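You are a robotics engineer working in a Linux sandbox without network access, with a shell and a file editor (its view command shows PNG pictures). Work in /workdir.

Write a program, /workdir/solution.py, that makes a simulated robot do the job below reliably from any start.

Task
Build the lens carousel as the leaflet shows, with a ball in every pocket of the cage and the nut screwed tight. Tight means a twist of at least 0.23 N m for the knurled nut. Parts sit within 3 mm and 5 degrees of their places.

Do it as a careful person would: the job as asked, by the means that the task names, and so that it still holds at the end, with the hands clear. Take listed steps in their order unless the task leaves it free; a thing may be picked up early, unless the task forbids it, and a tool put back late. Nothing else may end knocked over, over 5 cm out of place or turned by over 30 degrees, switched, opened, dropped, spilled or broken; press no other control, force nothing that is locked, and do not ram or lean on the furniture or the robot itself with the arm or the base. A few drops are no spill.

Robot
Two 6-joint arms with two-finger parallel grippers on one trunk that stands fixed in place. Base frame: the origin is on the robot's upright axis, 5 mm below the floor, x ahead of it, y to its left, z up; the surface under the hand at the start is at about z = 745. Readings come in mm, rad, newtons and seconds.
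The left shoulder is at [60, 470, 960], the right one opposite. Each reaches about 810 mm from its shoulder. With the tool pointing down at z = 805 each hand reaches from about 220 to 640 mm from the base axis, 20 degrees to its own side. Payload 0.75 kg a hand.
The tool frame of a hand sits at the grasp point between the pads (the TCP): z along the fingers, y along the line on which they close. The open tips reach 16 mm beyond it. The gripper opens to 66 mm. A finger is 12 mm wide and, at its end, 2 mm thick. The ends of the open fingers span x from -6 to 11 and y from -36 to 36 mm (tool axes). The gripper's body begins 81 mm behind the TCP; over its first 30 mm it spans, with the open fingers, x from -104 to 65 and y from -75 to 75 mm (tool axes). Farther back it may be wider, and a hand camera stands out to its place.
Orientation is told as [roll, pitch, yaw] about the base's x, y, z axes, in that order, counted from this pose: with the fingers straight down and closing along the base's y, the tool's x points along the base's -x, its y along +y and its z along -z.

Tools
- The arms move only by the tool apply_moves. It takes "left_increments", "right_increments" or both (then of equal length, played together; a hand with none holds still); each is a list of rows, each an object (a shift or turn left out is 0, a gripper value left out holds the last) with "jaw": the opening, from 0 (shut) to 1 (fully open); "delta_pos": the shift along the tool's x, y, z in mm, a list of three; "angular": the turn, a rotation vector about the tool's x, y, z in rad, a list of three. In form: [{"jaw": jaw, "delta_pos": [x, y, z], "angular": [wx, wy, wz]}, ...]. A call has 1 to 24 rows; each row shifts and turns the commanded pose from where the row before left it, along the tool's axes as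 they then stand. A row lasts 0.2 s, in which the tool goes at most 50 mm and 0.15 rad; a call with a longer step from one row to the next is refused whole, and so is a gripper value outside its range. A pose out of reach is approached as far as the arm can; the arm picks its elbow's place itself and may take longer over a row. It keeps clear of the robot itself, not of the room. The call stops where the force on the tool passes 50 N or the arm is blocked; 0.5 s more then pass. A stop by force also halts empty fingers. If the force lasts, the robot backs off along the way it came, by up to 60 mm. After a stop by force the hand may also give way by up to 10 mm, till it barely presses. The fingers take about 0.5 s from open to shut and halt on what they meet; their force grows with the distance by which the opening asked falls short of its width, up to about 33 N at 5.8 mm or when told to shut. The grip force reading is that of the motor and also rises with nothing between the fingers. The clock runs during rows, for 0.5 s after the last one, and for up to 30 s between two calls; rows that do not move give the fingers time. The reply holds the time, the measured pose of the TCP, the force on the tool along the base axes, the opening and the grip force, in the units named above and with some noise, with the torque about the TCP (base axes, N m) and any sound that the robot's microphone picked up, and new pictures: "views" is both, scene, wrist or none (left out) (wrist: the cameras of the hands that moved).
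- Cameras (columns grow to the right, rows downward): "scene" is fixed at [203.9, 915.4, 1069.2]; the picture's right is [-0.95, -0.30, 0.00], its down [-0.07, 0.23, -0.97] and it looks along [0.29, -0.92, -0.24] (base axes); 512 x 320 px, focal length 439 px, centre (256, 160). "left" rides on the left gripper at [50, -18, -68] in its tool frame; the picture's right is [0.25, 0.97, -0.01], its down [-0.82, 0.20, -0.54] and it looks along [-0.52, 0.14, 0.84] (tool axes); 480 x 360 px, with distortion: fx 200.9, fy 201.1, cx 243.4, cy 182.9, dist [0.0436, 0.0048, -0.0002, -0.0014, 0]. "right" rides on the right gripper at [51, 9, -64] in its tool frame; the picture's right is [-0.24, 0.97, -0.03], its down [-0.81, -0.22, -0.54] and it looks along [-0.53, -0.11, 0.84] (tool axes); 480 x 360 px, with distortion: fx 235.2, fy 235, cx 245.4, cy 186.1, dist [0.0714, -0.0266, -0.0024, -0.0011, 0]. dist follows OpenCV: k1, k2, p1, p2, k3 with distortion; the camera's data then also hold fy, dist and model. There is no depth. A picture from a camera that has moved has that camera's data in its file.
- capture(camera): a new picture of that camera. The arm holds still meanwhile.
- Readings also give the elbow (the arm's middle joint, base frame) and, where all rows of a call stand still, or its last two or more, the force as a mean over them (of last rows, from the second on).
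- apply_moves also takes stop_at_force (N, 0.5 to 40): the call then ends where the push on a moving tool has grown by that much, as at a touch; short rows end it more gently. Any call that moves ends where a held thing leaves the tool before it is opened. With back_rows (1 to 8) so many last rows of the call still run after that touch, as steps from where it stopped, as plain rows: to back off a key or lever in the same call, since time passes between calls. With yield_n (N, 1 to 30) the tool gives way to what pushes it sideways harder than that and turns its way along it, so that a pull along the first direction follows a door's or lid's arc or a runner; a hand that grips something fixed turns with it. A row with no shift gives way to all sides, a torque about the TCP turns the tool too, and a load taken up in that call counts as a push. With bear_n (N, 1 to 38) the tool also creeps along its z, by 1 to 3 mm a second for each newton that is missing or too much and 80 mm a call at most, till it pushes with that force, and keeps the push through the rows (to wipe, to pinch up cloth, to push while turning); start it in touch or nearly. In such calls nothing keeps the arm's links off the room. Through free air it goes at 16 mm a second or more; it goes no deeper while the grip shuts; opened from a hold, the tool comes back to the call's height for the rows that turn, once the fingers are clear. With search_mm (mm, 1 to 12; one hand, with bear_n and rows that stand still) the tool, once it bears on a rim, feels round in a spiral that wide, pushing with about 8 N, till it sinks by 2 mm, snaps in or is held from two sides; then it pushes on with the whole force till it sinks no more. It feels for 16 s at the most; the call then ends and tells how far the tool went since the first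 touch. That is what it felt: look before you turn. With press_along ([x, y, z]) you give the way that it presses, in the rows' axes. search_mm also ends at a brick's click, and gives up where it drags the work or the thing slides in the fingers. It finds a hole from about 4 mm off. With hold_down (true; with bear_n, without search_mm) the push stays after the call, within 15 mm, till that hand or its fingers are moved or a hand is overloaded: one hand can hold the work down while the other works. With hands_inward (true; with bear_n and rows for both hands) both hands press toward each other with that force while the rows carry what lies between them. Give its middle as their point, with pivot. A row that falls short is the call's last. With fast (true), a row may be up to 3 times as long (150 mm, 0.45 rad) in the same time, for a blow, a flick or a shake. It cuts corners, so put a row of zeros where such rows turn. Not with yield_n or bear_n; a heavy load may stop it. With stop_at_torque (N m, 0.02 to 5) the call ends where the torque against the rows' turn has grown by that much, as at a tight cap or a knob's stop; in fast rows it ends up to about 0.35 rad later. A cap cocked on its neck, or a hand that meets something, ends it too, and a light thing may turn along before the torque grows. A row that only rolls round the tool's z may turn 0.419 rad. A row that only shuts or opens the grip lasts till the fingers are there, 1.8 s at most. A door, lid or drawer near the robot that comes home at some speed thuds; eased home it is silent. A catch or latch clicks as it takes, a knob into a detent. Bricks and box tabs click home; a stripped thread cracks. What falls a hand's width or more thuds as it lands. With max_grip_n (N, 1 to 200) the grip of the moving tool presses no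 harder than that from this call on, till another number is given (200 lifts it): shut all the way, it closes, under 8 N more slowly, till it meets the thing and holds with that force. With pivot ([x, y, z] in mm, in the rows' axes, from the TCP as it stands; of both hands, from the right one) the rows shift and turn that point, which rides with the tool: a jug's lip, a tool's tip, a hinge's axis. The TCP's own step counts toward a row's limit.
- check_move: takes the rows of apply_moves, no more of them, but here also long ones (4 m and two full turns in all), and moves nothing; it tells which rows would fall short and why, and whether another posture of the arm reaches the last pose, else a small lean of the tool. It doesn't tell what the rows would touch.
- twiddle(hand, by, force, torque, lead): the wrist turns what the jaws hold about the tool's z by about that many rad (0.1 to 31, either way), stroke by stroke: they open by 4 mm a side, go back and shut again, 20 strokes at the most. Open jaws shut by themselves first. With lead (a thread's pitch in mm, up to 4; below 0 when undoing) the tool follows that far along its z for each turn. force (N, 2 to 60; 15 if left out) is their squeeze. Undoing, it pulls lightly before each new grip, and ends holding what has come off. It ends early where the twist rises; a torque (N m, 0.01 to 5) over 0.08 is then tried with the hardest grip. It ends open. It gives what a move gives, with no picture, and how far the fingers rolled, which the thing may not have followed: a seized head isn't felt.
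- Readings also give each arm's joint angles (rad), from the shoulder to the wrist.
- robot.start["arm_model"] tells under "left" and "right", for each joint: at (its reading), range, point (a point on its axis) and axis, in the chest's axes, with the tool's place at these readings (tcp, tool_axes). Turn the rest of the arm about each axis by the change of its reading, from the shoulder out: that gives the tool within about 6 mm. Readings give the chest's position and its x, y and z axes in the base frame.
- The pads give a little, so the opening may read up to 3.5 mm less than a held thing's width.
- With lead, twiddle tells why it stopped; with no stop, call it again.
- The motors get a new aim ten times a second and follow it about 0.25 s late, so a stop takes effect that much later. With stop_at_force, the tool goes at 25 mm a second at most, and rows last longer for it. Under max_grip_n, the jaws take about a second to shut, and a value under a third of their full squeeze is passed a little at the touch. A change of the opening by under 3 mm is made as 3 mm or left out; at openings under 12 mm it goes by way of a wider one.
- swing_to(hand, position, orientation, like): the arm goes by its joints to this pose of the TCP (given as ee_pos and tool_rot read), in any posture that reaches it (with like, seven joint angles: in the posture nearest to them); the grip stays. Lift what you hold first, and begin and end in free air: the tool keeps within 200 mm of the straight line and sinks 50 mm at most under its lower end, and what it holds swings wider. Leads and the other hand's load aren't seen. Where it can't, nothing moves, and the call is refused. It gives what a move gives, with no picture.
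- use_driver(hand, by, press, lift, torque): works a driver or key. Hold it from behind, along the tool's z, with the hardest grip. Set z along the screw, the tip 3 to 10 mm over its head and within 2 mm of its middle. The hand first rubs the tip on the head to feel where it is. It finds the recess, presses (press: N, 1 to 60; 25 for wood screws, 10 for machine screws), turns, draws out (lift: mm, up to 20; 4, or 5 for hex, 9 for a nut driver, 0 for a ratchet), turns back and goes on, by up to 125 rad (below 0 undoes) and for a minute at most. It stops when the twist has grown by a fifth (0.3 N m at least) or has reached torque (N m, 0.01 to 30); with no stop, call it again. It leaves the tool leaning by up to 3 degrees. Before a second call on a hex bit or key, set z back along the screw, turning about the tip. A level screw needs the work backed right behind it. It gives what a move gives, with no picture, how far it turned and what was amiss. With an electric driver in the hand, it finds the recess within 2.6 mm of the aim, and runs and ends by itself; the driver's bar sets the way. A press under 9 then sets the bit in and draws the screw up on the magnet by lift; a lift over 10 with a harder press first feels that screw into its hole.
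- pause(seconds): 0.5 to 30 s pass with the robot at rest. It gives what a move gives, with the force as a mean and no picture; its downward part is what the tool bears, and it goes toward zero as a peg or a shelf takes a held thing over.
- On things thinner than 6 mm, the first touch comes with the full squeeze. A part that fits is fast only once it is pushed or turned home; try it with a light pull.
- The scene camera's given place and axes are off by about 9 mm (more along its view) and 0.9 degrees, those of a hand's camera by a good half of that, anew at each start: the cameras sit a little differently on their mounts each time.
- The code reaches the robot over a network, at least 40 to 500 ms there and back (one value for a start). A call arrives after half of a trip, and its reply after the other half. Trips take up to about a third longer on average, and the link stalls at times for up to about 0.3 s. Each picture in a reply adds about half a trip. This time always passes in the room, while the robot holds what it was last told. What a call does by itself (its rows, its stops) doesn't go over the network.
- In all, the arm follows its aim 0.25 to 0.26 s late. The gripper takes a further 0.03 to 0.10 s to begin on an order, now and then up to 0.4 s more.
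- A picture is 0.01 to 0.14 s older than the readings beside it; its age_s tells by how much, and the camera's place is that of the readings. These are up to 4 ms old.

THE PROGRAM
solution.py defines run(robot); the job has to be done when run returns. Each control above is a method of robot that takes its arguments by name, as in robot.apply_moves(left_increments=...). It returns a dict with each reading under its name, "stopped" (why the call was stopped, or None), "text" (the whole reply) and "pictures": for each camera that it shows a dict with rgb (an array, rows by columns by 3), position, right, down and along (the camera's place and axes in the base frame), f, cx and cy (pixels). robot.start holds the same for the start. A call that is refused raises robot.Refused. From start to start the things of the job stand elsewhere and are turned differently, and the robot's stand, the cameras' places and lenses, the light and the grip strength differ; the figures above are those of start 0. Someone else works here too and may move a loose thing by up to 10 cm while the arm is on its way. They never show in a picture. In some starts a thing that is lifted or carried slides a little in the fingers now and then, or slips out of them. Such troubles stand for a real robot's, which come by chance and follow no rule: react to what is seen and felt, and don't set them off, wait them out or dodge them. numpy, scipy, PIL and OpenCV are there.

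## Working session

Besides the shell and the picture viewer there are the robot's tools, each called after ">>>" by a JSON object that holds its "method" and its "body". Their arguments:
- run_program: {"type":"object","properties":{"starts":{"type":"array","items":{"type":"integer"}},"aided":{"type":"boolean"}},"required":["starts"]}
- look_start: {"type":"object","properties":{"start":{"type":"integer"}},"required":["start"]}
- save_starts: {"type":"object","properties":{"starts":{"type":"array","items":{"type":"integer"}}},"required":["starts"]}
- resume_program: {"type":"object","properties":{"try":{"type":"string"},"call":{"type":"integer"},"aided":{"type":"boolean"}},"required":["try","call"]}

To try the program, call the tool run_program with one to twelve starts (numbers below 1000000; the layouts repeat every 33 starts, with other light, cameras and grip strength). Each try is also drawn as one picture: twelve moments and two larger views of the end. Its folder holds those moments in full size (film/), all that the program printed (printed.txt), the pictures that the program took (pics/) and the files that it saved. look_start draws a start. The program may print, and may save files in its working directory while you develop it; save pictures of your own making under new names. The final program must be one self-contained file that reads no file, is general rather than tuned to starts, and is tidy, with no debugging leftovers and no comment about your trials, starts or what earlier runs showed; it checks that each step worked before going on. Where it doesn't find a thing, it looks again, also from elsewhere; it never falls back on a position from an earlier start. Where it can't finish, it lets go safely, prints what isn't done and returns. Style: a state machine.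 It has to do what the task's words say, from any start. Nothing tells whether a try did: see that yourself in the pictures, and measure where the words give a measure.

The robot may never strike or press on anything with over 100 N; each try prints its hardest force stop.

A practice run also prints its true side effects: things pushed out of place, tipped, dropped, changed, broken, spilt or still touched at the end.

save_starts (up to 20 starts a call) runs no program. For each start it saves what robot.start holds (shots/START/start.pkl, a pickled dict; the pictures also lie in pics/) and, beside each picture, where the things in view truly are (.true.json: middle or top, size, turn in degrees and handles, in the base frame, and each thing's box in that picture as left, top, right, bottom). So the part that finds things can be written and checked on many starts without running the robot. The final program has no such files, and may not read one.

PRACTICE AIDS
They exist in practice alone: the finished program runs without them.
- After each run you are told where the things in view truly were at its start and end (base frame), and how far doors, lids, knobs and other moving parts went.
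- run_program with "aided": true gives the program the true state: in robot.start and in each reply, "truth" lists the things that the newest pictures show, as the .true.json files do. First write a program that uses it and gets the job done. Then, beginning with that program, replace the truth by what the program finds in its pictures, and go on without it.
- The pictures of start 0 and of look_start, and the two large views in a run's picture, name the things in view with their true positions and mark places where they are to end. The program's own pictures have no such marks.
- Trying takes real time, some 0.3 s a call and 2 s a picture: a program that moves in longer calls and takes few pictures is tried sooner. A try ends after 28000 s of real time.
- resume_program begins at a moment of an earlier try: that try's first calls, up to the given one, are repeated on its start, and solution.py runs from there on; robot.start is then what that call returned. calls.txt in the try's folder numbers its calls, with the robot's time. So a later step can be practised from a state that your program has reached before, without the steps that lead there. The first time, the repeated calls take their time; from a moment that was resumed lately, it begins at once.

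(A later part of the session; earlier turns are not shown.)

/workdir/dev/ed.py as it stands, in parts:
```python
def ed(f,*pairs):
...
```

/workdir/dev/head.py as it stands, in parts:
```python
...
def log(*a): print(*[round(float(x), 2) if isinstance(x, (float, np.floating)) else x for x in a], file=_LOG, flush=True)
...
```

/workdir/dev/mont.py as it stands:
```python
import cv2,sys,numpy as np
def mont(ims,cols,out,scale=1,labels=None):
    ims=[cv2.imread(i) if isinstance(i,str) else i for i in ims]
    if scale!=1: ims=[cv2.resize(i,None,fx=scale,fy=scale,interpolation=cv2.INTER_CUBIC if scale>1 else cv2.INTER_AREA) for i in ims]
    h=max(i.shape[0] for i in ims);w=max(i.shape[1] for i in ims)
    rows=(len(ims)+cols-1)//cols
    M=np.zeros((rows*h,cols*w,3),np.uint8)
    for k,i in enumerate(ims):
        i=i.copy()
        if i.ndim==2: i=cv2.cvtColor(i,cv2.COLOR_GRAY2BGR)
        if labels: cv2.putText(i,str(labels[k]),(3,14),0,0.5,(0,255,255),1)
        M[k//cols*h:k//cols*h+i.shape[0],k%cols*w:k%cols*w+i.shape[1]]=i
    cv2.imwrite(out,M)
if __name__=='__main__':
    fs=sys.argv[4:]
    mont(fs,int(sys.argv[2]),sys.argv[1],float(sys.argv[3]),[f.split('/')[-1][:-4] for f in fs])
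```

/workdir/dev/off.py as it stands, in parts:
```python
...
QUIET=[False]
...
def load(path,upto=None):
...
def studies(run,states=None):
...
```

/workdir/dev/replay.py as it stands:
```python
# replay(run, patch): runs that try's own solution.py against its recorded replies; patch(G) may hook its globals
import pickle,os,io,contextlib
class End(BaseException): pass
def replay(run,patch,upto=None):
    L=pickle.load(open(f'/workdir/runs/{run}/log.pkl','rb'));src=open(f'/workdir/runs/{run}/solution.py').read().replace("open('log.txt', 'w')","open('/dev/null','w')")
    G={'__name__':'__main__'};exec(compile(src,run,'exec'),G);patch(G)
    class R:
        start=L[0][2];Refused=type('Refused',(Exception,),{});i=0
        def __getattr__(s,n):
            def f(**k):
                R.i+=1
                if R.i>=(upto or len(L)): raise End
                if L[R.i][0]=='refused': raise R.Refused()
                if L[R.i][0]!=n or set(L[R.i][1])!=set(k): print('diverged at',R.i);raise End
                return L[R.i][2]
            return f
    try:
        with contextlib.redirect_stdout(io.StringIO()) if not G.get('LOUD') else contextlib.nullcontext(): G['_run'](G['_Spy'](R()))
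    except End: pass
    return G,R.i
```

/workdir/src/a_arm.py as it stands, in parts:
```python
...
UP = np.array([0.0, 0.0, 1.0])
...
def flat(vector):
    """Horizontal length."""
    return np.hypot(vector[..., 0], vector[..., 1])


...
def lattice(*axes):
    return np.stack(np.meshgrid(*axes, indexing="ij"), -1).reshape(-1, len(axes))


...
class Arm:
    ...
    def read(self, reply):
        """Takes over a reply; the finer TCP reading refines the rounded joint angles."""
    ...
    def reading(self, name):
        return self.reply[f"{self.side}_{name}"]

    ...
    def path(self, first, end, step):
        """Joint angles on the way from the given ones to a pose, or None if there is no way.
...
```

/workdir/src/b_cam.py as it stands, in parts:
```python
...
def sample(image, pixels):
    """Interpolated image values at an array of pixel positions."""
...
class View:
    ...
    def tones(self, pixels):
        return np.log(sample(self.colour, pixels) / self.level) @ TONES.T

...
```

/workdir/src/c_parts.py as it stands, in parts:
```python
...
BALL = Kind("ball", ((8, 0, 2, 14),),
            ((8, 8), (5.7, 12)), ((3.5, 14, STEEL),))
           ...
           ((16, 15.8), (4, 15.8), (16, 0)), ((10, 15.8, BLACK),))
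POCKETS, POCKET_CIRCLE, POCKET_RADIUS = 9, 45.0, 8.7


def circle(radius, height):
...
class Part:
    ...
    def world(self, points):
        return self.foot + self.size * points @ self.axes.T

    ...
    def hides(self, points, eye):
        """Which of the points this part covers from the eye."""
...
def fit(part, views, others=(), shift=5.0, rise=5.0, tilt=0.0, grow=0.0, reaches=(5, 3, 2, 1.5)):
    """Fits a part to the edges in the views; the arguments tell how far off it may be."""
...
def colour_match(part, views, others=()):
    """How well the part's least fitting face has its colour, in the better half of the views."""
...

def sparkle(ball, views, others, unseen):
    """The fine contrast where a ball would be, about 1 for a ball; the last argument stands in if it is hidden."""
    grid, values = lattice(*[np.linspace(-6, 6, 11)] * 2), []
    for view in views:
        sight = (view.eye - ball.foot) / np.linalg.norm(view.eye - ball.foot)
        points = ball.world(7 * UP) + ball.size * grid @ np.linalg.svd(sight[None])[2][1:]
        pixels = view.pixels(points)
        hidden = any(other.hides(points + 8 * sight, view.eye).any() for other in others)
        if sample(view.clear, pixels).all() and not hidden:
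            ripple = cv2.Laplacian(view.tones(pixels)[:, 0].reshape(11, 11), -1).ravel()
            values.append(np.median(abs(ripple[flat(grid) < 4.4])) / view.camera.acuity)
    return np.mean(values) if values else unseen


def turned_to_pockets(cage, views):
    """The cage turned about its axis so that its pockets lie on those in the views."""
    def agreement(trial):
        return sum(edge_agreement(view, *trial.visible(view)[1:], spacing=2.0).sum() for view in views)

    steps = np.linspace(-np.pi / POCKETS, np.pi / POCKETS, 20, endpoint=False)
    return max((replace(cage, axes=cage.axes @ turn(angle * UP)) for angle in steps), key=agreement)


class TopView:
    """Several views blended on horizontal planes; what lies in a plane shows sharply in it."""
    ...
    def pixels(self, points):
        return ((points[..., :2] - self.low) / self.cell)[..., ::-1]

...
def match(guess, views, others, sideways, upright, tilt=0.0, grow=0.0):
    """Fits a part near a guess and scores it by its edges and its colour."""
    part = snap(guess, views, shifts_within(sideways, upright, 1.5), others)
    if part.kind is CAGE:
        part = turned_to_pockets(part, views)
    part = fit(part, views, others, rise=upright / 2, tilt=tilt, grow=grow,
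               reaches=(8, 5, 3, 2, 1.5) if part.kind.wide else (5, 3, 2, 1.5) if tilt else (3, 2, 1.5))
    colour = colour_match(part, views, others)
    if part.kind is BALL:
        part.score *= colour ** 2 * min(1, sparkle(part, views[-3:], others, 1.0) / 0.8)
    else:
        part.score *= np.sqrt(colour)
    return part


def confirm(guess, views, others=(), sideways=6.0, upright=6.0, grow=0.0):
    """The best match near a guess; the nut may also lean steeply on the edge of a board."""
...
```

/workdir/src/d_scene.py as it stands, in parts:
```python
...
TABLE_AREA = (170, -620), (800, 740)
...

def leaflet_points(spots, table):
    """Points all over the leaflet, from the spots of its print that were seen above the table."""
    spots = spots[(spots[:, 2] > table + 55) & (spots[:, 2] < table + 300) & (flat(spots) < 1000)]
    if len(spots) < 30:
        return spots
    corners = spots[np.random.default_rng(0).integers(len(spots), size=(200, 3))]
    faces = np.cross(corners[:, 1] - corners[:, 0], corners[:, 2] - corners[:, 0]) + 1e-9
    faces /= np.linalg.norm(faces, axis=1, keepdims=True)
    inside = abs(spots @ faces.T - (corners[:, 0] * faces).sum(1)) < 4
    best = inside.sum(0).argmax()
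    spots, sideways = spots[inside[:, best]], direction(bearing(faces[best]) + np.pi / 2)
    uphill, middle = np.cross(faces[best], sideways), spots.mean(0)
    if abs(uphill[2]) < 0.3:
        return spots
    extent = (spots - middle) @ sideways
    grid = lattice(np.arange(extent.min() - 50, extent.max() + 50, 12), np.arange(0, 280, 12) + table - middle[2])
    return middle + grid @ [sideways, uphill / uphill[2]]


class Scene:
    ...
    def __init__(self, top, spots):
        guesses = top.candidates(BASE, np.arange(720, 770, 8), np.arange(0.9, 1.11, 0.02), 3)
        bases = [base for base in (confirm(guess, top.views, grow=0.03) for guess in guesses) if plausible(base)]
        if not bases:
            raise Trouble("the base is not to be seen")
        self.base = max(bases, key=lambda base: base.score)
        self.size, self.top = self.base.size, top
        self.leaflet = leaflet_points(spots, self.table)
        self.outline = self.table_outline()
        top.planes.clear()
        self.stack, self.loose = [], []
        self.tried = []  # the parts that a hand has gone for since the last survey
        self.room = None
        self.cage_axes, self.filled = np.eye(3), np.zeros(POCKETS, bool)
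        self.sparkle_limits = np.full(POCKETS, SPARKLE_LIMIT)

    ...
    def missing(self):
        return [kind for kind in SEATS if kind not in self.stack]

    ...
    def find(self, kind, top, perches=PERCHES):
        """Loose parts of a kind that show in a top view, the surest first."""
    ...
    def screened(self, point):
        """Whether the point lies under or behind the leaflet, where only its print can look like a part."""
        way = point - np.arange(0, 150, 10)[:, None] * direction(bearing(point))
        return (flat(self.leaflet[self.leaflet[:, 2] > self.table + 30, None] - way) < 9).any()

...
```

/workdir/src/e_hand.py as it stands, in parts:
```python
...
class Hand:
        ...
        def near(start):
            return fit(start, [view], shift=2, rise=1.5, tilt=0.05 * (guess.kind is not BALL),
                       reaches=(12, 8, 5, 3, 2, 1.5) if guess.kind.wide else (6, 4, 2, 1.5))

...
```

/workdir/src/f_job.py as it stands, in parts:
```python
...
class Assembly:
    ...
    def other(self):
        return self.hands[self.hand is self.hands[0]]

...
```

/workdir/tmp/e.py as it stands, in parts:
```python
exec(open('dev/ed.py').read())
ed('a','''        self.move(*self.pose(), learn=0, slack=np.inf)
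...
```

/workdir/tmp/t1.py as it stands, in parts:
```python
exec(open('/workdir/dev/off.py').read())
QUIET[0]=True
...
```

```bash
cd /workdir && (OMP_NUM_THREADS=1 nohup python dev/dump.py 027_start82 027_start98 027_start90 027_start92 027_start83 027_start87 027_start97 > tmp/dump_b.txt 2>&1 &) ; cat > tmp/ballset.py <<'E'
# builds tmp/balls_<run>.pk : (label, state, part, views(cropped not), others) for close ball studies
exec(open('/workdir/dev/off.py').read())
QUIET[0]=True
import os
def patch(ball,view,R=16,n=41):
    grid=lattice(*[np.linspace(-R,R,n)]*2)
    sight=(view.eye-ball.foot-8*UP);sight/=np.linalg.norm(sight)
    r=np.cross(UP,sight);r/=np.linalg.norm(r);u=np.cross(sight,r)
    pts=ball.world(8*UP)+ball.size*(grid[:,:1]*-u+grid[:,1:]*r)
    px=view.pixels(pts)
    return sample(view.colour,px).reshape(n,n,3),sample(view.clear,px).reshape(n,n),view.level,view.camera.acuity,np.linalg.norm(view.eye-ball.foot)
for f in sorted(glob.glob('/workdir/tmp/st_0*.pkl')):
    run=os.path.basename(f)[3:-4]
    if os.path.exists(f'/workdir/tmp/balls_{run}.pk'): continue
    out=[]
    try:
      for st in studies(run,['take']):
        s=st.scene
        if s.missing[0] is not BALL or 'ball' not in st.T: continue
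        lead=min([p for p in s.loose if p.kind is BALL],key=lambda p:flat(p.foot-st.point))
        others=s.near(lead)
        p=confirm(lead,st.views,others,7.5,6)
        t=min(st.T['ball'],key=lambda t:flat(t[:3]-p.foot))
        d=flat(t[:3]-p.foot)
        col=colour_match(p,st.views,others);sp=sparkle(p,st.views,others,1.0)
        edge=fit(p,st.views,others,0.01,0.01,reaches=(1.5,)).score
        out.append(dict(run=run,call=st.views[0].call,d=d,foot=p.foot,dz=p.foot[2]-s.table,tz=t[2]-s.table,score=p.score,col=col,sp=sp,edge=edge,patches=[patch(p,v) for v in st.views]))
    except Exception as e: print(run,'ERR',repr(e));continue
    pickle.dump(out,open(f'/workdir/tmp/balls_{run}.pk','wb'));print(run,len(out),sum(o['d']<12 for o in out),flush=True)
E
OMP_NUM_THREADS=1 python tmp/ballset.py 2>&1 | tr '\n' ';'
```

```text
020_start33 30 6;020_start35 11 9;020_start37 9 9;020_start44 16 10;020_start45 9 9;021_start34 9 9;021_start35 9 9;021_start36 10 10;021_start37 22 11;021_start41 85 47;021_start45 9 9;022_start33 21 9;022_start36 9 9;022_start41 20 11;022_start44 9 9;022_start46 9 9;022_start47 39 14;022_start48 9 9;022_start49 10 9;022_start50 11 10;022_start51 32 18;023_start49 11 9;023_start52 9 9;023_start53 9 9;023_start54 10 9;023_start55 9 9;023_start57 9 9;024_start64 0 0;024_start65 0 0;027_start84 60 8;
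```

```bash
cd /workdir && cat > tmp/ballshow.py <<'E'
import glob,pickle,numpy as np,cv2,sys
np.set_printoptions(precision=2,suppress=True,linewidth=200)
D=[o for f in sorted(glob.glob('/workdir/tmp/balls_*.pk')) for o in pickle.load(open(f,'rb'))]
pos=sorted([o for o in D if o['d']<12],key=lambda o:o['score']);neg=sorted([o for o in D if o['d']>=12],key=lambda o:-o['score'])
print(len(pos),len(neg))
def tile(o):
    im=np.hstack([cv2.resize(np.clip((p[0]-25)*min(2,130/p[2]),0,255).astype(np.uint8)[:,:,::-1],(70,70),interpolation=cv2.INTER_CUBIC) for p in o['patches']])
    im=np.vstack([im,np.zeros((24,140,3),np.uint8)])
    cv2.putText(im,f"{o['run'][1:3]}/{o['run'][9:]} s{o['score']:.2f} z{o['dz']:.0f}",(1,80),0,.36,(0,255,255))
    cv2.putText(im,f"e{o['edge']:.2f} c{o['col']:.2f} k{o['sp']:.2f}",(1,91),0,.36,(0,255,255));return im
rows=[np.hstack([tile(o) for o in L[i:i+9]]) for L,n in ((pos,45),(neg,36)) for i in range(0,n,9)]
cv2.imwrite('/workdir/tmp/m.png',np.vstack(rows))
for nm,L in (('pos',pos),('neg',neg)):
    for k in ('score','edge','col','sp','dz'): print(nm,k,np.percentile([o[k] for o in L],[0,2,5,10,25,50,75,90,95,98,100]))
E
python tmp/ballshow.py
```

```text
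307 198
pos score [0.   0.   0.27 0.37 0.47 0.54 0.61 0.66 0.68 0.7  0.74]
pos edge [0.   0.19 0.29 0.39 0.47 0.55 0.61 0.66 0.69 0.71 0.74]
pos col [0.   0.27 0.97 0.98 1.   1.   1.   1.   1.   1.   1.  ]
pos sp [0.08 0.57 0.78 0.92 1.11 1.3  1.55 1.77 1.85 1.99 2.31]
pos dz [-14.71  -4.32  -2.8   -1.54   5.74   7.82   9.47  13.86  22.33  32.23  44.49]
neg score [-0.01  0.    0.    0.    0.01  0.06  0.15  0.22  0.27  0.31  0.42]
neg edge [-0.05  0.01  0.05  0.07  0.13  0.29  0.51  0.56  0.59  0.61  0.62]
neg col [0.   0.   0.01 0.16 0.51 0.7  1.   1.   1.   1.   1.  ]
neg sp [0.01 0.03 0.03 0.04 0.11 0.43 1.   1.23 1.56 1.97 2.7 ]
neg dz [-13.43  -9.44  -6.47  -5.15  -2.19   5.75  17.23  27.67  31.7   37.44  41.18]
```

View /workdir/tmp/m.png

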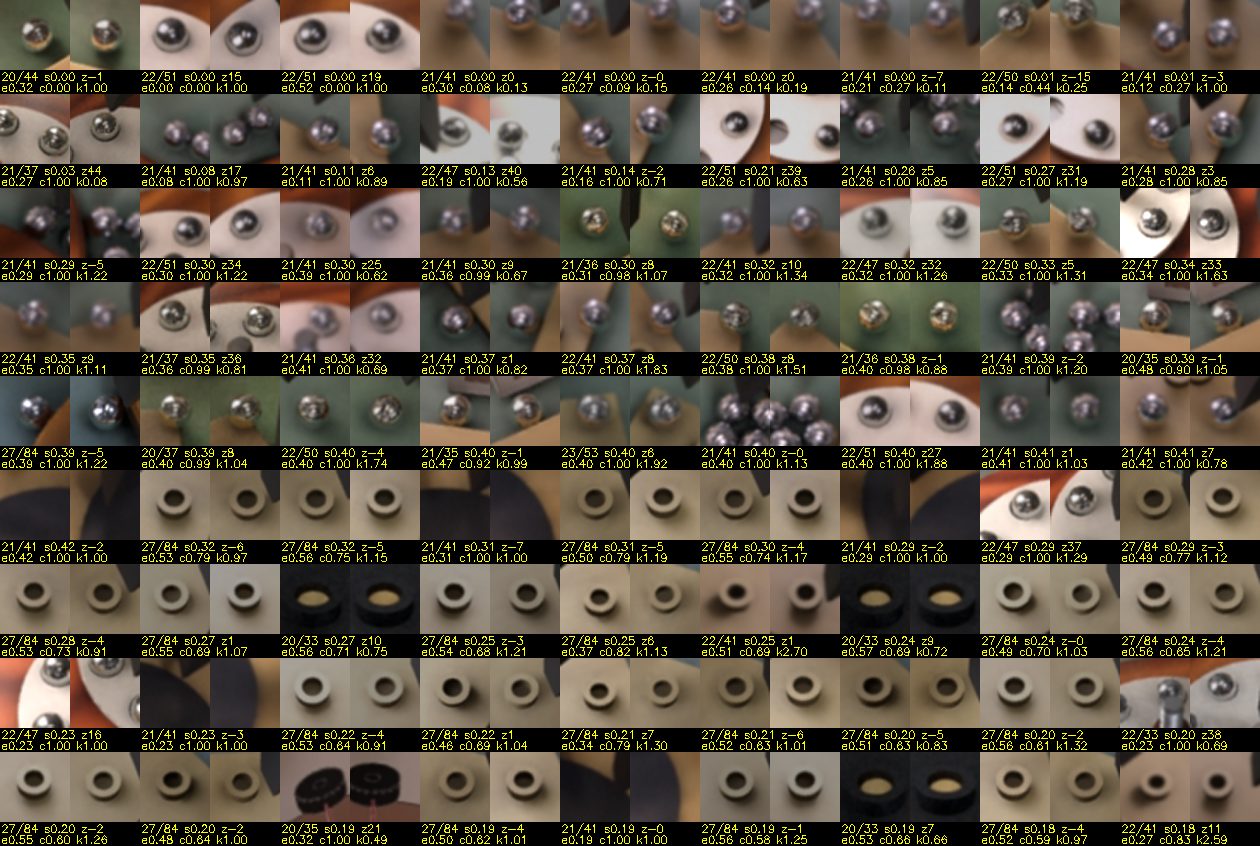

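```bash
cd /workdir && cat > tmp/ballf.py <<'E'
import glob,pickle,numpy as np,cv2,sys
np.set_printoptions(precision=2,suppress=True,linewidth=200)
D=[o for f in sorted(glob.glob('/workdir/tmp/balls_*.pk')) for o in pickle.load(open(f,'rb'))]
pos=[o for o in D if o['d']<12 and o['score']>0.25 and o['dz']<20];neg=[o for o in D if o['d']>=12 and o['score']>0.12 and o['dz']<15]
g=np.linspace(-16,16,41);r=np.hypot(g[:,None],g)
def F(f): 
    return lambda o:np.mean([f(np.log(p[0]).mean(2)) for p in o['patches']])
fs={}
for a in (2.5,3.5,4.4):
  for pc in (50,75):
    fs[f'max{a}-p{pc}(<6)']=F(lambda t,a=a,pc=pc:t[r<a].max()-np.percentile(t[r<6],pc))
    fs[f'max{a}-p{pc}(4.4-7)']=F(lambda t,a=a,pc=pc:t[r<a].max()-np.percentile(t[(r>4.4)&(r<7)],pc))
fs['mean2.5-mean(4-6)']=F(lambda t:t[r<2.5].mean()-t[(r>4)&(r<6)].mean())
print(len(pos),len(neg))
for k,f in fs.items():
    print(f'{k:22}',np.percentile([f(o) for o in pos],[0,1,2,5,25,50]),np.percentile([f(o) for o in neg],[50,75,90,95,100]))
f=fs['max3.5-p75(4.4-7)']
print([(o['run'],o['call'],round(f(o),2)) for o in sorted(neg,key=f)[-10:]])
print([(o['run'],o['call'],round(f(o),2)) for o in sorted(pos,key=f)[:10]])
E
python tmp/ballf.py
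```

```text
277 55
max2.5-p50(<6)         [0.3  0.37 0.4  0.43 0.53 0.61] [0.54 0.63 0.68 0.69 0.71]
max2.5-p50(4.4-7)      [0.14 0.21 0.26 0.3  0.47 0.58] [0.63 0.77 0.93 0.94 0.98]
max2.5-p75(<6)         [0.11 0.15 0.16 0.22 0.31 0.4 ] [0.05 0.06 0.07 0.08 0.11]
max2.5-p75(4.4-7)      [0.   0.06 0.08 0.14 0.32 0.44] [0.13 0.17 0.53 0.58 0.61]
max3.5-p50(<6)         [0.36 0.41 0.42 0.45 0.6  0.69] [0.56 0.64 0.69 0.7  0.72]
max3.5-p50(4.4-7)      [0.22 0.28 0.34 0.4  0.53 0.64] [0.64 0.79 0.93 0.95 0.98]
max3.5-p75(<6)         [0.19 0.21 0.23 0.28 0.38 0.45] [0.07 0.08 0.09 0.1  0.12]
max3.5-p75(4.4-7)      [0.09 0.13 0.16 0.26 0.38 0.5 ] [0.14 0.19 0.53 0.58 0.62]
max4.4-p50(<6)         [0.42 0.45 0.47 0.53 0.67 0.78] [0.56 0.64 0.7  0.71 0.72]
max4.4-p50(4.4-7)      [0.32 0.35 0.43 0.53 0.63 0.73] [0.64 0.8  0.93 0.95 0.98]
max4.4-p75(<6)         [0.23 0.27 0.31 0.36 0.45 0.55] [0.07 0.08 0.1  0.11 0.12]
max4.4-p75(4.4-7)      [0.18 0.2  0.31 0.38 0.47 0.58] [0.14 0.19 0.53 0.58 0.62]
mean2.5-mean(4-6)      [-0.17 -0.15 -0.12 -0.09  0.01  0.09] [0.02 0.15 0.6  0.63 0.66]
[('027_start84', 384, np.float32(0.2)), ('020_start33', 628, np.float32(0.46)), ('020_start33', 871, np.float32(0.53)), ('020_start33', 462, np.float32(0.53)), ('020_start33', 671, np.float32(0.54)), ('020_start33', 505, np.float32(0.55)), ('020_start33', 419, np.float32(0.58)), ('020_start33', 440, np.float32(0.6)), ('020_start33', 807, np.float32(0.61)), ('020_start33', 483, np.float32(0.62))]
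[('022_start44', 401, np.float32(0.09)), ('020_start44', 331, np.float32(0.1)), ('021_start36', 341, np.float32(0.13)), ('022_start36', 348, np.float32(0.14)), ('022_start44', 225, np.float32(0.15)), ('020_start44', 231, np.float32(0.16)), ('022_start44', 349, np.float32(0.17)), ('022_start50', 390, np.float32(0.18)), ('021_start36', 318, np.float32(0.18)), ('022_start36', 371, np.float32(0.19))]
```

```bash
cd /workdir && cat tmp/dump_b.txt; cat > tmp/ballset2.py <<'E'
# candidates in survey/search/take views with glint per view
exec(open('/workdir/dev/off.py').read())
QUIET[0]=True
import os
def glints(ball,views,others):
    grid=lattice(*[np.linspace(-6,6,11)]*2);out=[]
    for view in views:
        sight = (view.eye - ball.foot) / np.linalg.norm(view.eye - ball.foot)
        points = ball.world(7 * UP) + ball.size * grid @ np.linalg.svd(sight[None])[2][1:]
        pixels = view.pixels(points)
        hidden = any(other.hides(points + 8 * sight, view.eye).any() for other in others)
        out.append((view.tones(pixels)[:,0],sample(view.clear,pixels).all(),hidden,view.camera.acuity,np.linalg.norm(view.eye-ball.foot),view.camera.focus[0]))
    return out
_m=match;REC=[]
def match(guess,views,others,*a,**k):
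    p=_m(guess,views,others,*a,**k)
    if p.kind is BALL and p.score>0.1: REC.append((p,glints(p,views[-3:],others)))
    return p
for f in sorted(glob.glob('/workdir/tmp/st_0*.pkl'))[::-1]:
    run=os.path.basename(f)[3:-4]
    if os.path.exists(f'/workdir/tmp/balls2_{run}.pk'): continue
    out=[];ns=0
    for st in studies(run,['take','search','survey']):
        s=st.scene;REC.clear()
        if 'ball' not in st.T or (s.missing[0] is not BALL and st.state!='survey') or BALL not in s.missing: continue
        if st.state=='take':
            lead=min([p for p in s.loose if p.kind is BALL],key=lambda p:flat(p.foot-st.point));confirm(lead,st.views,s.near(lead),7.5,6)
        elif st.state=='search':
            ns+=1
            if ns>10 and not any(flat(t[:3]-st.point)<100 and flat(t[:3]-s.base.foot)>70 for t in st.T['ball']) or ns>40: continue
            s.find(BALL,TopView(st.views,st.point-93,st.point+93,1.1))
        elif not out:
            s.loose=[p for p in s.loose if p.kind is not BALL];s.find(BALL,TopView(st.views,*TABLE_AREA,1.6))
        for p,g in REC:
            t=min(st.T['ball'],key=lambda t:flat(t[:3]-p.foot))
            out.append(dict(run=run,state=st.state,call=st.views[0].call,d=flat(t[:3]-p.foot),foot=p.foot,dz=p.foot[2]-s.table,score=p.score,g=g,db=flat(p.foot-s.base.foot)))
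    pickle.dump(out,open(f'/workdir/tmp/balls2_{run}.pk','wb'));print(run,len(out),sum(o['d']<12 for o in out),flush=True)
E
OMP_NUM_THREADS=1 timeout 570 python tmp/ballset2.py 2>&1 | tr '\n' ';'
```

```text
027_start82 902 68
027_start98 790 53
027_start90 686 46
027_start92 681 44
027_start83 727 50
027_start87 771 45
027_start97 697 42
027_start98 30 18;027_start97 23 18;027_start92 21 19;027_start90 35 20;027_start87 21 18;027_start84 110 17;027_start83 18 18;027_start82 88 22;024_start65 0 0;024_start64 0 0;023_start57 28 18;023_start55 24 18;023_start54 22 19;023_start53 31 18;023_start52 22 18;023_start49 27 19;022_start51 41 23;022_start50 23 19;022_start49 25 20;022_start48 26 18;022_start47 49 22;022_start46 25 18;022_start44 20 18;022_start41 38 17;022_start36 26 18;022_start33 32 19;021_start45 22 18;021_start41 140 95;021_start37 30 19;021_start36 26 19;021_start35 20 18;021_start34 21 18;020_start45 23 18;020_start44 30 20;020_start37 28 17;020_start35 30 21;020_start33 36 13;
```

```bash
cd /workdir && cat src/a_arm.py
```

```text
"""Builds the lens carousel: race, bush, cage, nine balls, thrust disc, platter, washer and nut.

All lengths are in mm and all angles in rad. A hand's pose is that of the point between its
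fingertips, corrected for the joint errors that the cameras reveal.
"""
from dataclasses import dataclass, field, replace
from functools import lru_cache

import cv2
import numpy as np
from scipy.spatial import cKDTree
from scipy.spatial.transform import Rotation

UP = np.array([0.0, 0.0, 1.0])
FINGERS_DOWN = np.diag([-1.0, 1.0, -1.0])
TIP = np.array([2.0, 0.0, 16.0])
FULL_OPENING = 66.0
WRIST_NEAREST, WRIST_REACH, WRIST_ROLL = 175.0, 594.0, 2.92
PLATFORM_FRONT, PLATFORM_TOP = 189.0, 846.0  # of what the arms stand on, with a margin
JOINTS = [0, 1, 3, 4, 5, 6]
SIDEWAYS_ONLY = np.array([0.4, 0.4, 0, 0, 0, 0])
JOINT_STIFFNESS = np.array([120.0, 240.0, 240.0, 60.0, 100.0, 8.0])
JOINT_PLAY = np.array([0.002, 0.013, 0.007, 0.003, 0.005, 0.005])


class Trouble(Exception):
    """A step did not work out; the state machine decides what to try next."""


# ---------------------------------------------------------------- geometry

def turn(vector):
    return cv2.Rodrigues(np.asarray(vector, float))[0]


def turn_vector(rotation):
    return Rotation.from_matrix(rotation).as_rotvec()


def attitude(heading, lean=0.0):
    """Fingers down, facing the heading, with the tips swung forward by the lean."""
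    return turn([0, 0, heading]) @ turn([0, -lean, 0]) @ FINGERS_DOWN


def direction(angle):
    return np.stack([np.cos(angle), np.sin(angle), np.zeros_like(angle)], -1)


def bearing(vector):
    return np.arctan2(vector[1], vector[0])


def flat(vector):
    """Horizontal length."""
    return np.hypot(vector[..., 0], vector[..., 1])


def at_height(point, z):
    return np.array([point[0], point[1], z], float)


def wrap(angle, period=2 * np.pi):
    return (angle + period / 2) % period - period / 2


def lattice(*axes):
    return np.stack(np.meshgrid(*axes, indexing="ij"), -1).reshape(-1, len(axes))


def robust_step(residuals, x, weight, width, stiffness, rest=0.0):
    """One Gauss-Newton step under a Cauchy loss, with springs that pull x toward rest."""
    r = residuals(x)
    jacobian = np.array([(residuals(x + d) - r) / 0.01 for d in 0.01 * np.eye(len(x))]).T
    w = weight / (width ** 2 + r ** 2)
    normal = jacobian.T @ (jacobian * w[:, None]) + np.diag(stiffness)
    return x - np.linalg.solve(normal, jacobian.T @ (w * r) + stiffness * (x - rest))


# ---------------------------------------------------------------- arms

# Points on the open fingers, the gripper's body, the camera and the handle, in the tool frame.
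HULL = np.vstack([*np.linspace(lattice([-2, 8], [-30, 30], [16]), lattice([-33, 26], [-56, 56], [-44]), 7),
                  lattice([-36, 40], np.linspace(-75, 75, 5), [-76, -104, -134]),
                  lattice([46], [-20, 20], [-60]), lattice([62], [-25, 25], [-80]),
                  lattice([-83, -133], [-45, 0, 45], [-96, -134])])


class Arm:
    """One arm: its kinematics, its readings, and moves that make up for its soft joints."""

    def __init__(self, robot, side):
        self.robot, self.side = robot, side
        self.sign = 1 if side == "left" else -1
        model, chest = robot.start["arm_model"][side], np.array(robot.start["chest position"])
        self.home = np.array(model["at"])[JOINTS]
        self.limits = np.array(model["range"])[JOINTS]
        self.points = np.array(model["point"])[JOINTS] + chest
        self.axes = np.array(model["axis"])[JOINTS]
        self.axes /= np.linalg.norm(self.axes, axis=1, keepdims=True)
        self.home_tcp = np.array(model["tcp"]) + chest
        self.home_axes = turn(turn_vector(np.array(model["tool_axes"]).T))
        self.shoulder = self.points[1]
        self.lengths = np.linalg.norm(np.diff(self.points[[1, 2, 4]], axis=0), axis=1)
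        self.tip_to_wrist = (self.points[4] - self.home_tcp) @ self.home_axes - TIP
        self.handedness = np.sign(self.axes[5] @ self.home_axes[:, 2])
        self.error = np.zeros(9)  # joint offsets in hundredths of a rad, then the stand's shift
        self.trim = np.zeros(6)  # what the command must exceed the goal by: shift, then turn
        self.flank = np.zeros(6)  # the side of its play that each joint was last driven to
        self.bend = np.zeros(6)  # how far the joints are sent on in order to press
        self.read(robot.start)
        self.command = self.chain(self.q)[:2]
        self.goal = self.pose()

    def chain(self, q):
        """TCP position, tool axes and Jacobian at the given joint angles."""
        rotation, shift, points, axes = np.eye(3), np.zeros(3), [], []
        for point, axis, angle in zip(self.points, self.axes, q - self.home):
            points.append(rotation @ point + shift)
            axes.append(rotation @ axis)
            step = turn(axis * angle)
            shift = shift + rotation @ (point - step @ point)
            rotation = rotation @ step
        tcp = rotation @ self.home_tcp + shift
        jacobian = np.vstack([np.cross(axes, tcp - np.array(points)).T, np.array(axes).T])
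        return tcp, rotation @ self.home_axes, jacobian

    def pose(self, q=None):
        tcp, axes, _ = self.chain((self.q if q is None else q) + self.error[:6] / 100)
        return tcp + self.error[6:] + axes @ TIP, axes

    @property
    def tip(self):
        return self.pose()[0]

    def wrist(self, tip, axes):
        """Where the wrist is for this pose, counted from the shoulder."""
        return tip - self.error[6:] + axes @ self.tip_to_wrist - self.shoulder

    def arm_angles(self, wrist):
        """Swing, shoulder and elbow angles for a place of the wrist, up to constants."""
        (upper, fore), span = self.lengths, np.linalg.norm(wrist)
        lift = np.arcsin(wrist[2] / span) + np.arccos((upper ** 2 + span ** 2 - fore ** 2) / (2 * upper * span))
        bend = np.arccos((span ** 2 - upper ** 2 - fore ** 2) / (2 * upper * fore))
        return np.array([bearing(wrist) * self.axes[0, 2], -lift, bend])

    def solve(self, tip, axes):
        """Joint readings at which the hand has this pose, or None if it is out of reach."""
        wrist = self.wrist(tip, axes)
        if np.linalg.norm(wrist) > self.lengths.sum() - 2:
            return None
        q = self.home.copy()
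        q[:3] += wrap(self.arm_angles(wrist) - self.arm_angles(self.points[4] - self.shoulder))
        frame = np.array([self.axes[3], self.axes[4], np.cross(self.axes[3], self.axes[4])])
        rest = self.home_axes @ self.chain(q)[1].T @ axes @ self.home_axes.T @ turn(self.axes[4] * self.home[4])
        q[3:] = wrap(Rotation.from_matrix(frame @ rest @ frame.T).as_euler("XYX") + self.home[3:] * [1, 0, 1])
        q -= self.error[:6] / 100
        q[5] = np.clip(q[5], -WRIST_ROLL, WRIST_ROLL)
        inside = (q > self.limits[:, 0] + 0.04) & (q < self.limits[:, 1] - 0.04)
        return q if inside.all() and q[4] > 0.1 else None

    def crowding(self, q):
        """How far the hand intrudes on the robot's platform or on the foot of its own arm."""
        tcp, axes, _ = self.chain(q)
        points = tcp + HULL @ axes.T
        foot = np.interp(points[:, 2] - PLATFORM_TOP, [-10, 50], [136, 110]) - flat(points - self.shoulder)
        return (PLATFORM_FRONT - points[points[:, 2] < PLATFORM_TOP, 0]).max(initial=foot.max())

    def reaches(self, tip, axes):
        """Whether the pose is well within reach, clear of the robot and away from the wrist's singularity."""
        wrist = self.wrist(tip, axes)
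        if np.linalg.norm(wrist) > WRIST_REACH or flat(wrist) < WRIST_NEAREST:
            return False
        q = self.solve(tip, axes)
        return q is not None and q[4] > 0.3 and abs(q[3]) < 2.2 and abs(q[5]) < 2.7 and self.crowding(q) < -2

    def within_reach(self, tip, axes):
        """The pose, shifted if it is too far out or too near the robot."""
        for _ in range(5):
            wrist = self.wrist(tip, axes)
            radius = np.clip(flat(wrist), WRIST_NEAREST, np.sqrt(WRIST_REACH ** 2 - wrist[2] ** 2))
            tip = tip + (radius - flat(wrist)) * direction(bearing(wrist))
            q = self.solve(tip, axes)
            if q is None or self.crowding(q) < 0:
                break
            tip = tip + [self.crowding(q) + 3, 0, 0]
        return tip, axes

    def read(self, reply):
        """Takes over a reply; the finer TCP reading refines the rounded joint angles."""
        self.reply = reply
        q = np.array(self.reading("joint angles"))[JOINTS]
        tcp, axes, jacobian = self.chain(q)
        measured = Rotation.from_euler("xyz", self.reading("tool_rot")).as_matrix() @ FINGERS_DOWN
        weight = np.repeat([10.0, 2000.0], 3)
        jacobian = jacobian * weight[:, None]
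        gap = weight * np.r_[self.reading("ee_pos") - tcp, turn_vector(measured @ axes.T)]
        self.q = q + np.linalg.solve(jacobian.T @ jacobian + 4e6 * np.eye(6), jacobian.T @ gap)
        self.opening = self.reading("grip_width")

    def reading(self, name):
        return self.reply[f"{self.side}_{name}"]

    def play(self, rows, **options):
        for first in range(0, len(rows), 24):
            self.read(self.robot.apply_moves(**{f"{self.side}_increments": rows[first:first + 24]}, **options))
            short = [key for key in self.reply if key.startswith(f"{self.side} hand ")]
            reason = self.reply["stopped"] or (short[0] if short else None)
            if reason:
                log('   stop', self.side, reason)  #D
                self.command, self.goal, self.bend = self.chain(self.q)[:2], self.pose(), np.zeros(6)
                raise Trouble(reason)

    def rows_to(self, tcp, axes):
        """Rows that take the commanded pose to the given one."""
        origin, origin_axes = self.command
        swing = turn_vector(origin_axes.T @ axes)
        count = int(max(np.linalg.norm(tcp - origin) / 49, np.linalg.norm(swing) / 0.145)) + 1
        rows = []
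        for t in np.arange(1, count + 1) / count:
            here, now = self.command
            self.command = origin + (tcp - origin) * t, origin_axes @ turn(swing * t)
            rows.append({"delta_pos": (now.T @ (self.command[0] - here)).tolist(),
                         "angular": turn_vector(now.T @ self.command[1]).tolist()})
        return rows

    def path(self, first, end, step):
        """Joint angles on the way from the given ones to a pose, or None if there is no way.

        The wrist circles the shoulder and the fingertips change their height evenly.
        """
        last = self.solve(*end)
        if first is None or last is None:
            return None
        start = self.pose(first)
        origin, target = (np.array([bearing(self.wrist(*pose)), flat(self.wrist(*pose)), pose[0][2]])
                          for pose in (start, end))
        count = int(max(np.linalg.norm(end[0] - start[0]) / step, abs(last - first).max() / 0.12)) + 1
        path = []
        for t in np.arange(1, count + 1) / count:
            axes = self.pose(first + (last - first) * t)[1]
            swing, radius, height = origin + (target - origin) * t
            path.append(self.solve(at_height(radius * direction(swing) - self.wrist(np.zeros(3), axes), height), axes))
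        return None if any(q is None for q in path) else path

    def move(self, tip, axes=None, step=35.0, learn=0.7, press=0.0, slack=24.0):
        """Goes to a pose and learns from where the hand came to rest; it gives up if that is off by the slack.

        With press, the joints are sent on by as much as a purely upward force would bend them back,
        which lets a free hand sink by that many mm and makes a blocked one push straight down.
        """
        tip, axes = np.array(tip, float), self.goal[1] if axes is None else axes
        path = self.path(self.q, (tip, axes), step)
        if path is None:
            raise Trouble(f"the {self.side} hand cannot get there")
        self.goal, before, rows = (tip, axes), self.q + self.bend, []
        for q in path:
            levers = self.chain(q)[2][2]
            self.bend = -press * (levers / JOINT_STIFFNESS) / (levers ** 2 / JOINT_STIFFNESS).sum()
            self.flank = np.clip(self.flank + (q + self.bend - before) / 0.001, -1, 1)
            before = q + self.bend
            tcp, now, _ = self.chain(before + self.flank * JOINT_PLAY)
            rows += self.rows_to(tcp + self.trim[:3], turn(self.trim[3:]) @ now)
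        self.play(rows)
        here, now = self.pose()
        log('   mv', self.side[0], tip, 'e', here - tip, 'trim', self.trim[:3], 'F', self.reading('force'), self.opening, *([f'press {press}'] if press else []))  #D
        if np.linalg.norm(tip - here) > slack + press:
            self.relax()
            raise Trouble(f"the {self.side} hand is held up")
        self.trim += learn * np.r_[np.clip(tip - here, -8, 8), turn_vector(axes @ now.T)]

    def relax(self):
        """Stops pushing against whatever the hand touches."""
        self.bend, self.flank = np.zeros(6), np.zeros(6)
        self.move(*self.pose(), learn=0, slack=np.inf)

    def settle(self, tip, sideways=1.5, upright=2.0, tries=4):
        """Repeats a move until the fingertips rest within the tolerances."""
        for _ in range(tries):
            miss = self.tip - tip
            if flat(miss) < sideways and abs(miss[2]) < upright:
                break
            self.move(tip, step=12, learn=0.35)

    def descend(self, tip):
        """Goes down to a place without bearing on what is in the way; returns by how much it stays above."""
        self.move(tip, step=10, learn=SIDEWAYS_ONLY)
        for _ in range(2):
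            miss = self.tip - tip
            if flat(miss) > 1.8 or abs(miss[2]) > 1.3:
                self.move(self.goal[0] - np.clip(miss[2], -1.5, 2) * UP, learn=SIDEWAYS_ONLY)
        short = self.tip[2] - tip[2]
        if self.tip[2] > self.goal[0][2] + 4:
            self.move(tip + (short + 0.5) * UP, learn=0)
        return short

    def roll(self, angle, step=0.41, **options):
        """Turns the last joint alone; a positive angle screws in."""
        count = int(abs(angle) / step) + 1
        self.command = self.command[0], self.command[1] @ turn(angle * UP)
        self.goal = self.goal[0], self.goal[1] @ turn(angle * UP)
        self.play([{"angular": [0, 0, angle / count]}] * count, **options)

    def roll_back(self):
        self.roll(0.07 - WRIST_ROLL - self.handedness * self.q[5])

    def note_roll(self):
        """Once it is free after a stop on torque, the wrist shows how far it has been sent."""
        angle = turn_vector(self.command[1].T @ self.chain(self.q)[1])[2]
        log('  note_roll', 100 * angle)  #D
        self.command = self.command[0], self.command[1] @ turn(angle * UP)

    def set_jaw(self, opening):
        if abs(opening - self.opening) > 1.5:
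            self.play([{"jaw": float(np.clip(opening / FULL_OPENING, 0, 1))}])

    def feel(self, name, count):
        """The upward part of the force or torque, as a mean over several readings."""
        values = []
        for _ in range(count):
            self.play([{}])
            values.append(self.reading(name)[2])
        return np.mean(values)
```

```bash
cd /workdir && cat > tmp/ballf2.py <<'E'
import glob,pickle,numpy as np,cv2,sys
np.set_printoptions(precision=2,suppress=True,linewidth=200)
D=[o for f in sorted(glob.glob('/workdir/tmp/balls2_*.pk')) for o in pickle.load(open(f,'rb'))]
g=np.linspace(-6,6,11);r=np.hypot(g[:,None],g).ravel()
def F(f,agg=np.mean,hid=False):
    def h(o):
        v=[f(t) for t,c,hd,ac,d,fo in o['g'] if c and not (hid and hd)]
        return agg(v) if v else -1
    return h
fs={'max4.4-p75(6)':F(lambda t:t[r<4.4].max()-np.percentile(t[r<6],75)),
'same hid':F(lambda t:t[r<4.4].max()-np.percentile(t[r<6],75),hid=True),
'same max':F(lambda t:t[r<4.4].max()-np.percentile(t[r<6],75),np.max),
'max6-p75(6)':F(lambda t:t[r<6].max()-np.percentile(t[r<6],75)),
'max4.4-p75(4.4)':F(lambda t:t[r<4.4].max()-np.percentile(t[r<4.4],75)),
'max4.4-p85(4.4)':F(lambda t:t[r<4.4].max()-np.percentile(t[r<4.4],85)),
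}
for st in ('take','search','survey'):
    pos=[o for o in D if o['state']==st and o['d']<12 and o['score']>0.2 and o['db']>70];neg=[o for o in D if o['state']==st and o['d']>=18 and o['score']>0.15 and o['db']>70]
    print(st,len(pos),len(neg))
    for k,f in fs.items():
        print(f'  {k:22}',np.percentile([f(o) for o in pos],[0,1,2,5,25,50]),np.percentile([f(o) for o in neg],[50,75,90,95,100]))
    f=fs['max4.4-p75(6)']
    print('  ',[(o['run'][1:3]+o['run'][8:],o['call'],round(float(f(o)),2),round(o['score'],2),o['foot'].round().tolist()) for o in sorted(neg,key=f)[-4:]])
    print('  ',[(o['run'][1:3]+o['run'][8:],o['call'],round(float(f(o)),2),round(o['score'],2)) for o in sorted(pos,key=f)[:6]])
E
python tmp/ballf2.py | sed 's/np.float[0-9]*//g'
```

```text
take 339 55
  max4.4-p75(6)          [0.18 0.24 0.27 0.31 0.4  0.48] [0.08 0.1  0.11 0.13 0.23]
  same hid               [-1.    0.23  0.27  0.31  0.4   0.48] [0.08 0.1  0.11 0.13 0.23]
  same max               [0.2  0.25 0.28 0.32 0.45 0.54] [0.09 0.13 0.15 0.15 0.27]
  max6-p75(6)            [0.24 0.3  0.33 0.37 0.51 0.61] [0.09 0.1  0.12 0.13 0.31]
  max4.4-p75(4.4)        [0.21 0.26 0.28 0.31 0.43 0.51] [0.06 0.07 0.09 0.09 0.23]
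  max4.4-p85(4.4)        [0.16 0.17 0.18 0.19 0.27 0.35] [0.03 0.03 0.05 0.05 0.18]
   [('27t84', 523, 0.12, (0.24), [292.0, 181.0, 745.0]), ('22t41', 323, 0.13, (0.25), [264.0, 587.0, 752.0]), ('27t82', 476, 0.14, (0.19), [342.0, 334.0, 744.0]), ('20t35', 447, 0.23, (0.19), [664.0, 207.0, 753.0])]
   [('22t50', 390, 0.18, (0.45)), ('22t36', 348, 0.2, (0.48)), ('21t36', 341, 0.23, (0.51)), ('22t41', 498, 0.24, (0.32)), ('22t41', 220, 0.24, (0.52)), ('22t36', 371, 0.26, (0.59))]
search 46 104
  max4.4-p75(6)          [-1.   -0.51 -0.03  0.17  0.28  0.34] [0.07 0.12 0.14 0.16 0.59]
  same hid               [-1.   -1.   -1.   -0.71  0.28  0.34] [0.07 0.12 0.14 0.16 0.59]
  same max               [-1.   -0.51 -0.03  0.17  0.31  0.38] [0.08 0.13 0.15 0.18 0.59]
  max6-p75(6)            [-1.   -0.49  0.01  0.18  0.3   0.43] [0.09 0.13 0.18 0.21 0.6 ]
  max4.4-p75(4.4)        [-1.   -0.49  0.02  0.16  0.21  0.3 ] [0.07 0.11 0.15 0.2  0.63]
  max4.4-p85(4.4)        [-1.   -0.51 -0.03  0.09  0.14  0.2 ] [0.03 0.05 0.09 0.12 0.49]
   [('27t84', 429, 0.18, (0.2), [290.0, 181.0, 751.0]), ('27t84', 396, 0.18, (0.23), [242.0, 353.0, 764.0]), ('20t44', 395, 0.19, (0.29), [565.0, 343.0, 761.0]), ('27t90', 388, 0.59, (0.34), [580.0, 211.0, 757.0])]
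   [('21t41', 1182, -1.0, (0.4)), ('21t41', 865, 0.08, (0.26)), ('21t41', 894, 0.17, (0.2)), ('21t41', 1622, 0.18, (0.21)), ('22t50', 426, 0.19, (0.28)), ('21t41', 1622, 0.22, (0.42))]
survey 266 136
  max4.4-p75(6)          [-1.    0.17  0.18  0.2   0.29  0.35] [0.18 0.27 0.39 0.42 0.48]
  same hid               [-1.    0.17  0.18  0.2   0.29  0.35] [-1.    0.03  0.26  0.35  0.48]
  same max               [-1.    0.21  0.22  0.25  0.36  0.42] [0.25 0.4  0.49 0.55 0.72]
  max6-p75(6)            [-1.    0.22  0.23  0.28  0.39  0.46] [0.3  0.47 0.65 0.71 0.83]
  max4.4-p75(4.4)        [-1.    0.16  0.17  0.2   0.3   0.38] [0.24 0.38 0.5  0.52 0.65]
  max4.4-p85(4.4)        [-1.    0.1   0.11  0.14  0.21  0.26] [0.16 0.26 0.37 0.4  0.47]
   [('22t46', 3, 0.44, (0.74), [556.0, -337.0, 748.0]), ('27t82', 3, 0.46, (0.82), [613.0, -294.0, 747.0]), ('27t82', 3, 0.47, (0.89), [613.0, -369.0, 748.0]), ('23t49', 3, 0.48, (0.73), [590.0, -332.0, 761.0])]
   [('27t84', 3, -1.0, (0.5)), ('23t53', 3, 0.15, (0.21)), ('21t36', 3, 0.16, (0.26)), ('22t36', 3, 0.17, (0.25)), ('22t41', 3, 0.17, (0.21)), ('22t49', 3, 0.18, (0.28))]
```

```bash
cd /workdir && cat dev/ed.py; python - <<'E'
exec(open('dev/ed.py').read())
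ed('c',('def sparkle(','def turned_to_pockets'),'''def ball_faces(ball, views, others):
    """The brightness over the ball's face in each view that shows all of it, and that camera's acuity."""
    for view in views:
        sight = (view.eye - ball.foot) / np.linalg.norm(view.eye - ball.foot)
        points = ball.world(7 * UP) + ball.size * BALL_FACE @ np.linalg.svd(sight[None])[2][1:]
        pixels = view.pixels(points)
        hidden = any(other.hides(points + 8 * sight, view.eye).any() for other in others)
        if sample(view.clear, pixels).all() and not hidden:
            yield view.tones(pixels)[:, 0], view.camera.acuity


def sparkle(ball, views, others, unseen):
    """The fine contrast where a ball would be, about 1 for a ball; the last argument stands in if it is hidden."""
    return np.mean([np.median(abs(cv2.Laplacian(face.reshape(11, 11), -1).ravel()[flat(BALL_FACE) < 4.4])) / acuity
                    for face, acuity in ball_faces(ball, views, others)] or unseen)


def glint(ball, views, others):
    """1 where a ball's highlight shows, 0 on dull things such as the empty cups that the balls come in."""
    faces = [face[flat(BALL_FACE) < 6] for face, _ in ball_faces(ball, views, others)]
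    return np.interp(np.mean([face.max() - np.percentile(face, 75) for face in faces] or 0.16), [0.1, 0.22], [0, 1])


''',
'POCKETS, POCKET_CIRCLE, POCKET_RADIUS = 9, 45.0, 8.7\n','POCKETS, POCKET_CIRCLE, POCKET_RADIUS = 9, 45.0, 8.7\nBALL_FACE = lattice(*[np.linspace(-6, 6, 11)] * 2)\n',
'part.score *= colour ** 2 * min(1, sparkle(part, views[-3:], others, 1.0) / 0.8)','''polish = min(1, sparkle(part, views[-3:], others, 1.0) / 0.8) * glint(part, views[-3:], others)
        part.score *= colour ** 2 * polish''')
ed('d','def leaflet_points(spots, table):','def leaflet_points(spots, table, margin):',
'''    grid = lattice(np.arange(extent.min() - 50, extent.max() + 50, 12), np.arange(0, 280, 12) + table - middle[2])
''','''    heights = np.arange(0, 280, 12) + table - middle[2]
    grid = lattice(np.arange(extent.min() - margin, extent.max() + margin, 12), heights)
''',
'''        self.leaflet = leaflet_points(spots, self.table)
''','''        self.leaflet, self.print = leaflet_points(spots, self.table, 50), leaflet_points(spots, self.table, 0)
''',
'return (flat(self.leaflet[self.leaflet[:, 2] > self.table + 30, None] - way) < 9).any()','return (flat(self.print[self.print[:, 2] > self.table + 30, None] - way) < 9).any()')
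ed('a','''            if flat(miss) > 1.8 or abs(miss[2]) > 1.3:
''','''            if (flat(miss) > 1.8 or abs(miss[2]) > 1.3) and self.reading("force")[2] < 22:
''')
E
grep -n "def sparkle" -B14 -A14 src/c_parts.py | tail -22; cat > tmp/t2.py <<'E'
exec(open('/workdir/dev/off.py').read())
QUIET[0]=True
import os
ims=[];lab=[]
for f in sorted(glob.glob('/workdir/tmp/st_02[2-7]*.pkl')):
    run=os.path.basename(f)[3:-4]
    st=next(studies(run,['survey']));s=st.scene;L=s.leaflet
    low=L[L[:,2]<s.table+5];hi=L[L[:,2]>s.table+270]
    a,b=low[0],low[-1];w=np.linalg.norm(b-a);u=(b-a)/w;v=hi[0]-a;v/=np.linalg.norm(v)
    print(run[1:3]+run[8:],round(w-94),end='; ')
    G=lattice(np.arange(330,-30,-2.),np.arange(-60,580,2.));P=a+G[:,:1]*v+G[:,1:]*u
    tot=0;cov=1e-9
    for vw in st.views:
        px=vw.pixels(P);wt=sample(vw.clear,px)*((P-vw.eye)@vw.axes[:,2]>30)/np.linalg.norm(P-vw.eye,axis=1)**2*1e4
        tot=tot+wt[:,None]*sample(vw.colour,px)/vw.level;cov=cov+wt[:,None]
    im=np.clip(tot/cov*120,0,255).astype(np.uint8).reshape(180,320,3)[:,:,::-1].copy()
    for x,c in ((0,(0,0,255)),(w,(0,0,255)),(50,(0,255,0)),(w-44,(0,255,0))): cv2.line(im,(int((x+60)/2),0),(int((x+60)/2),180),c)
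    ims.append(im);lab.append(run)
mont(ims[-16:],4,'/workdir/tmp/m.png',1,lab[-16:])
E
OMP_NUM_THREADS=1 python tmp/t2.py
```

```text
def ed(f,*pairs):
    import glob
    f=glob.glob(f'/workdir/src/{f}_*.py')[0];s=open(f).read()
    for a,b in zip(pairs[::2],pairs[1::2]):
        if isinstance(a,tuple):
            i=s.index(a[0]);j=s.index(a[1],i+1) if a[1] else len(s);s=s[:i]+b+s[j:]
        else:
            assert s.count(a)==1,(s.count(a),a);s=s.replace(a,b)
    open(f,'w').write(s)
270-        points = ball.world(7 * UP) + ball.size * BALL_FACE @ np.linalg.svd(sight[None])[2][1:]
271-        pixels = view.pixels(points)
272-        hidden = any(other.hides(points + 8 * sight, view.eye).any() for other in others)
273-        if sample(view.clear, pixels).all() and not hidden:
274-            yield view.tones(pixels)[:, 0], view.camera.acuity
275-
276-
277:def sparkle(ball, views, others, unseen):
278-    """The fine contrast where a ball would be, about 1 for a ball; the last argument stands in if it is hidden."""
279-    return np.mean([np.median(abs(cv2.Laplacian(face.reshape(11, 11), -1).ravel()[flat(BALL_FACE) < 4.4])) / acuity
280-                    for face, acuity in ball_faces(ball, views, others)] or unseen)
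281-
282-
283-def glint(ball, views, others):
284-    """1 where a ball's highlight shows, 0 on dull things such as the empty cups that the balls come in."""
285-    faces = [face[flat(BALL_FACE) < 6] for face, _ in ball_faces(ball, views, others)]
286-    return np.interp(np.mean([face.max() - np.percentile(face, 75) for face in faces] or 0.16), [0.1, 0.22], [0, 1])
287-
288-
289-def turned_to_pockets(cage, views):
290-    """The cage turned about its axis so that its pockets lie on those in the views."""
291-    def agreement(trial):
22t33 386; 22t36 350; 22t41 386; 22t44 386; 22t46 386; 22t47 398; 22t48 398; 22t49 398; 22t50 398; 22t51 398; 23t49 398; 23t52 398; 23t53 386; 23t54 398; 23t55 386; 23t57 398; 24t64 398; 24t65 386; 27t82 326; 27t83 350; 27t84 386; 27t87 374; 27t90 386; 27t92 398; 27t97 398; 27t98 374; 
```

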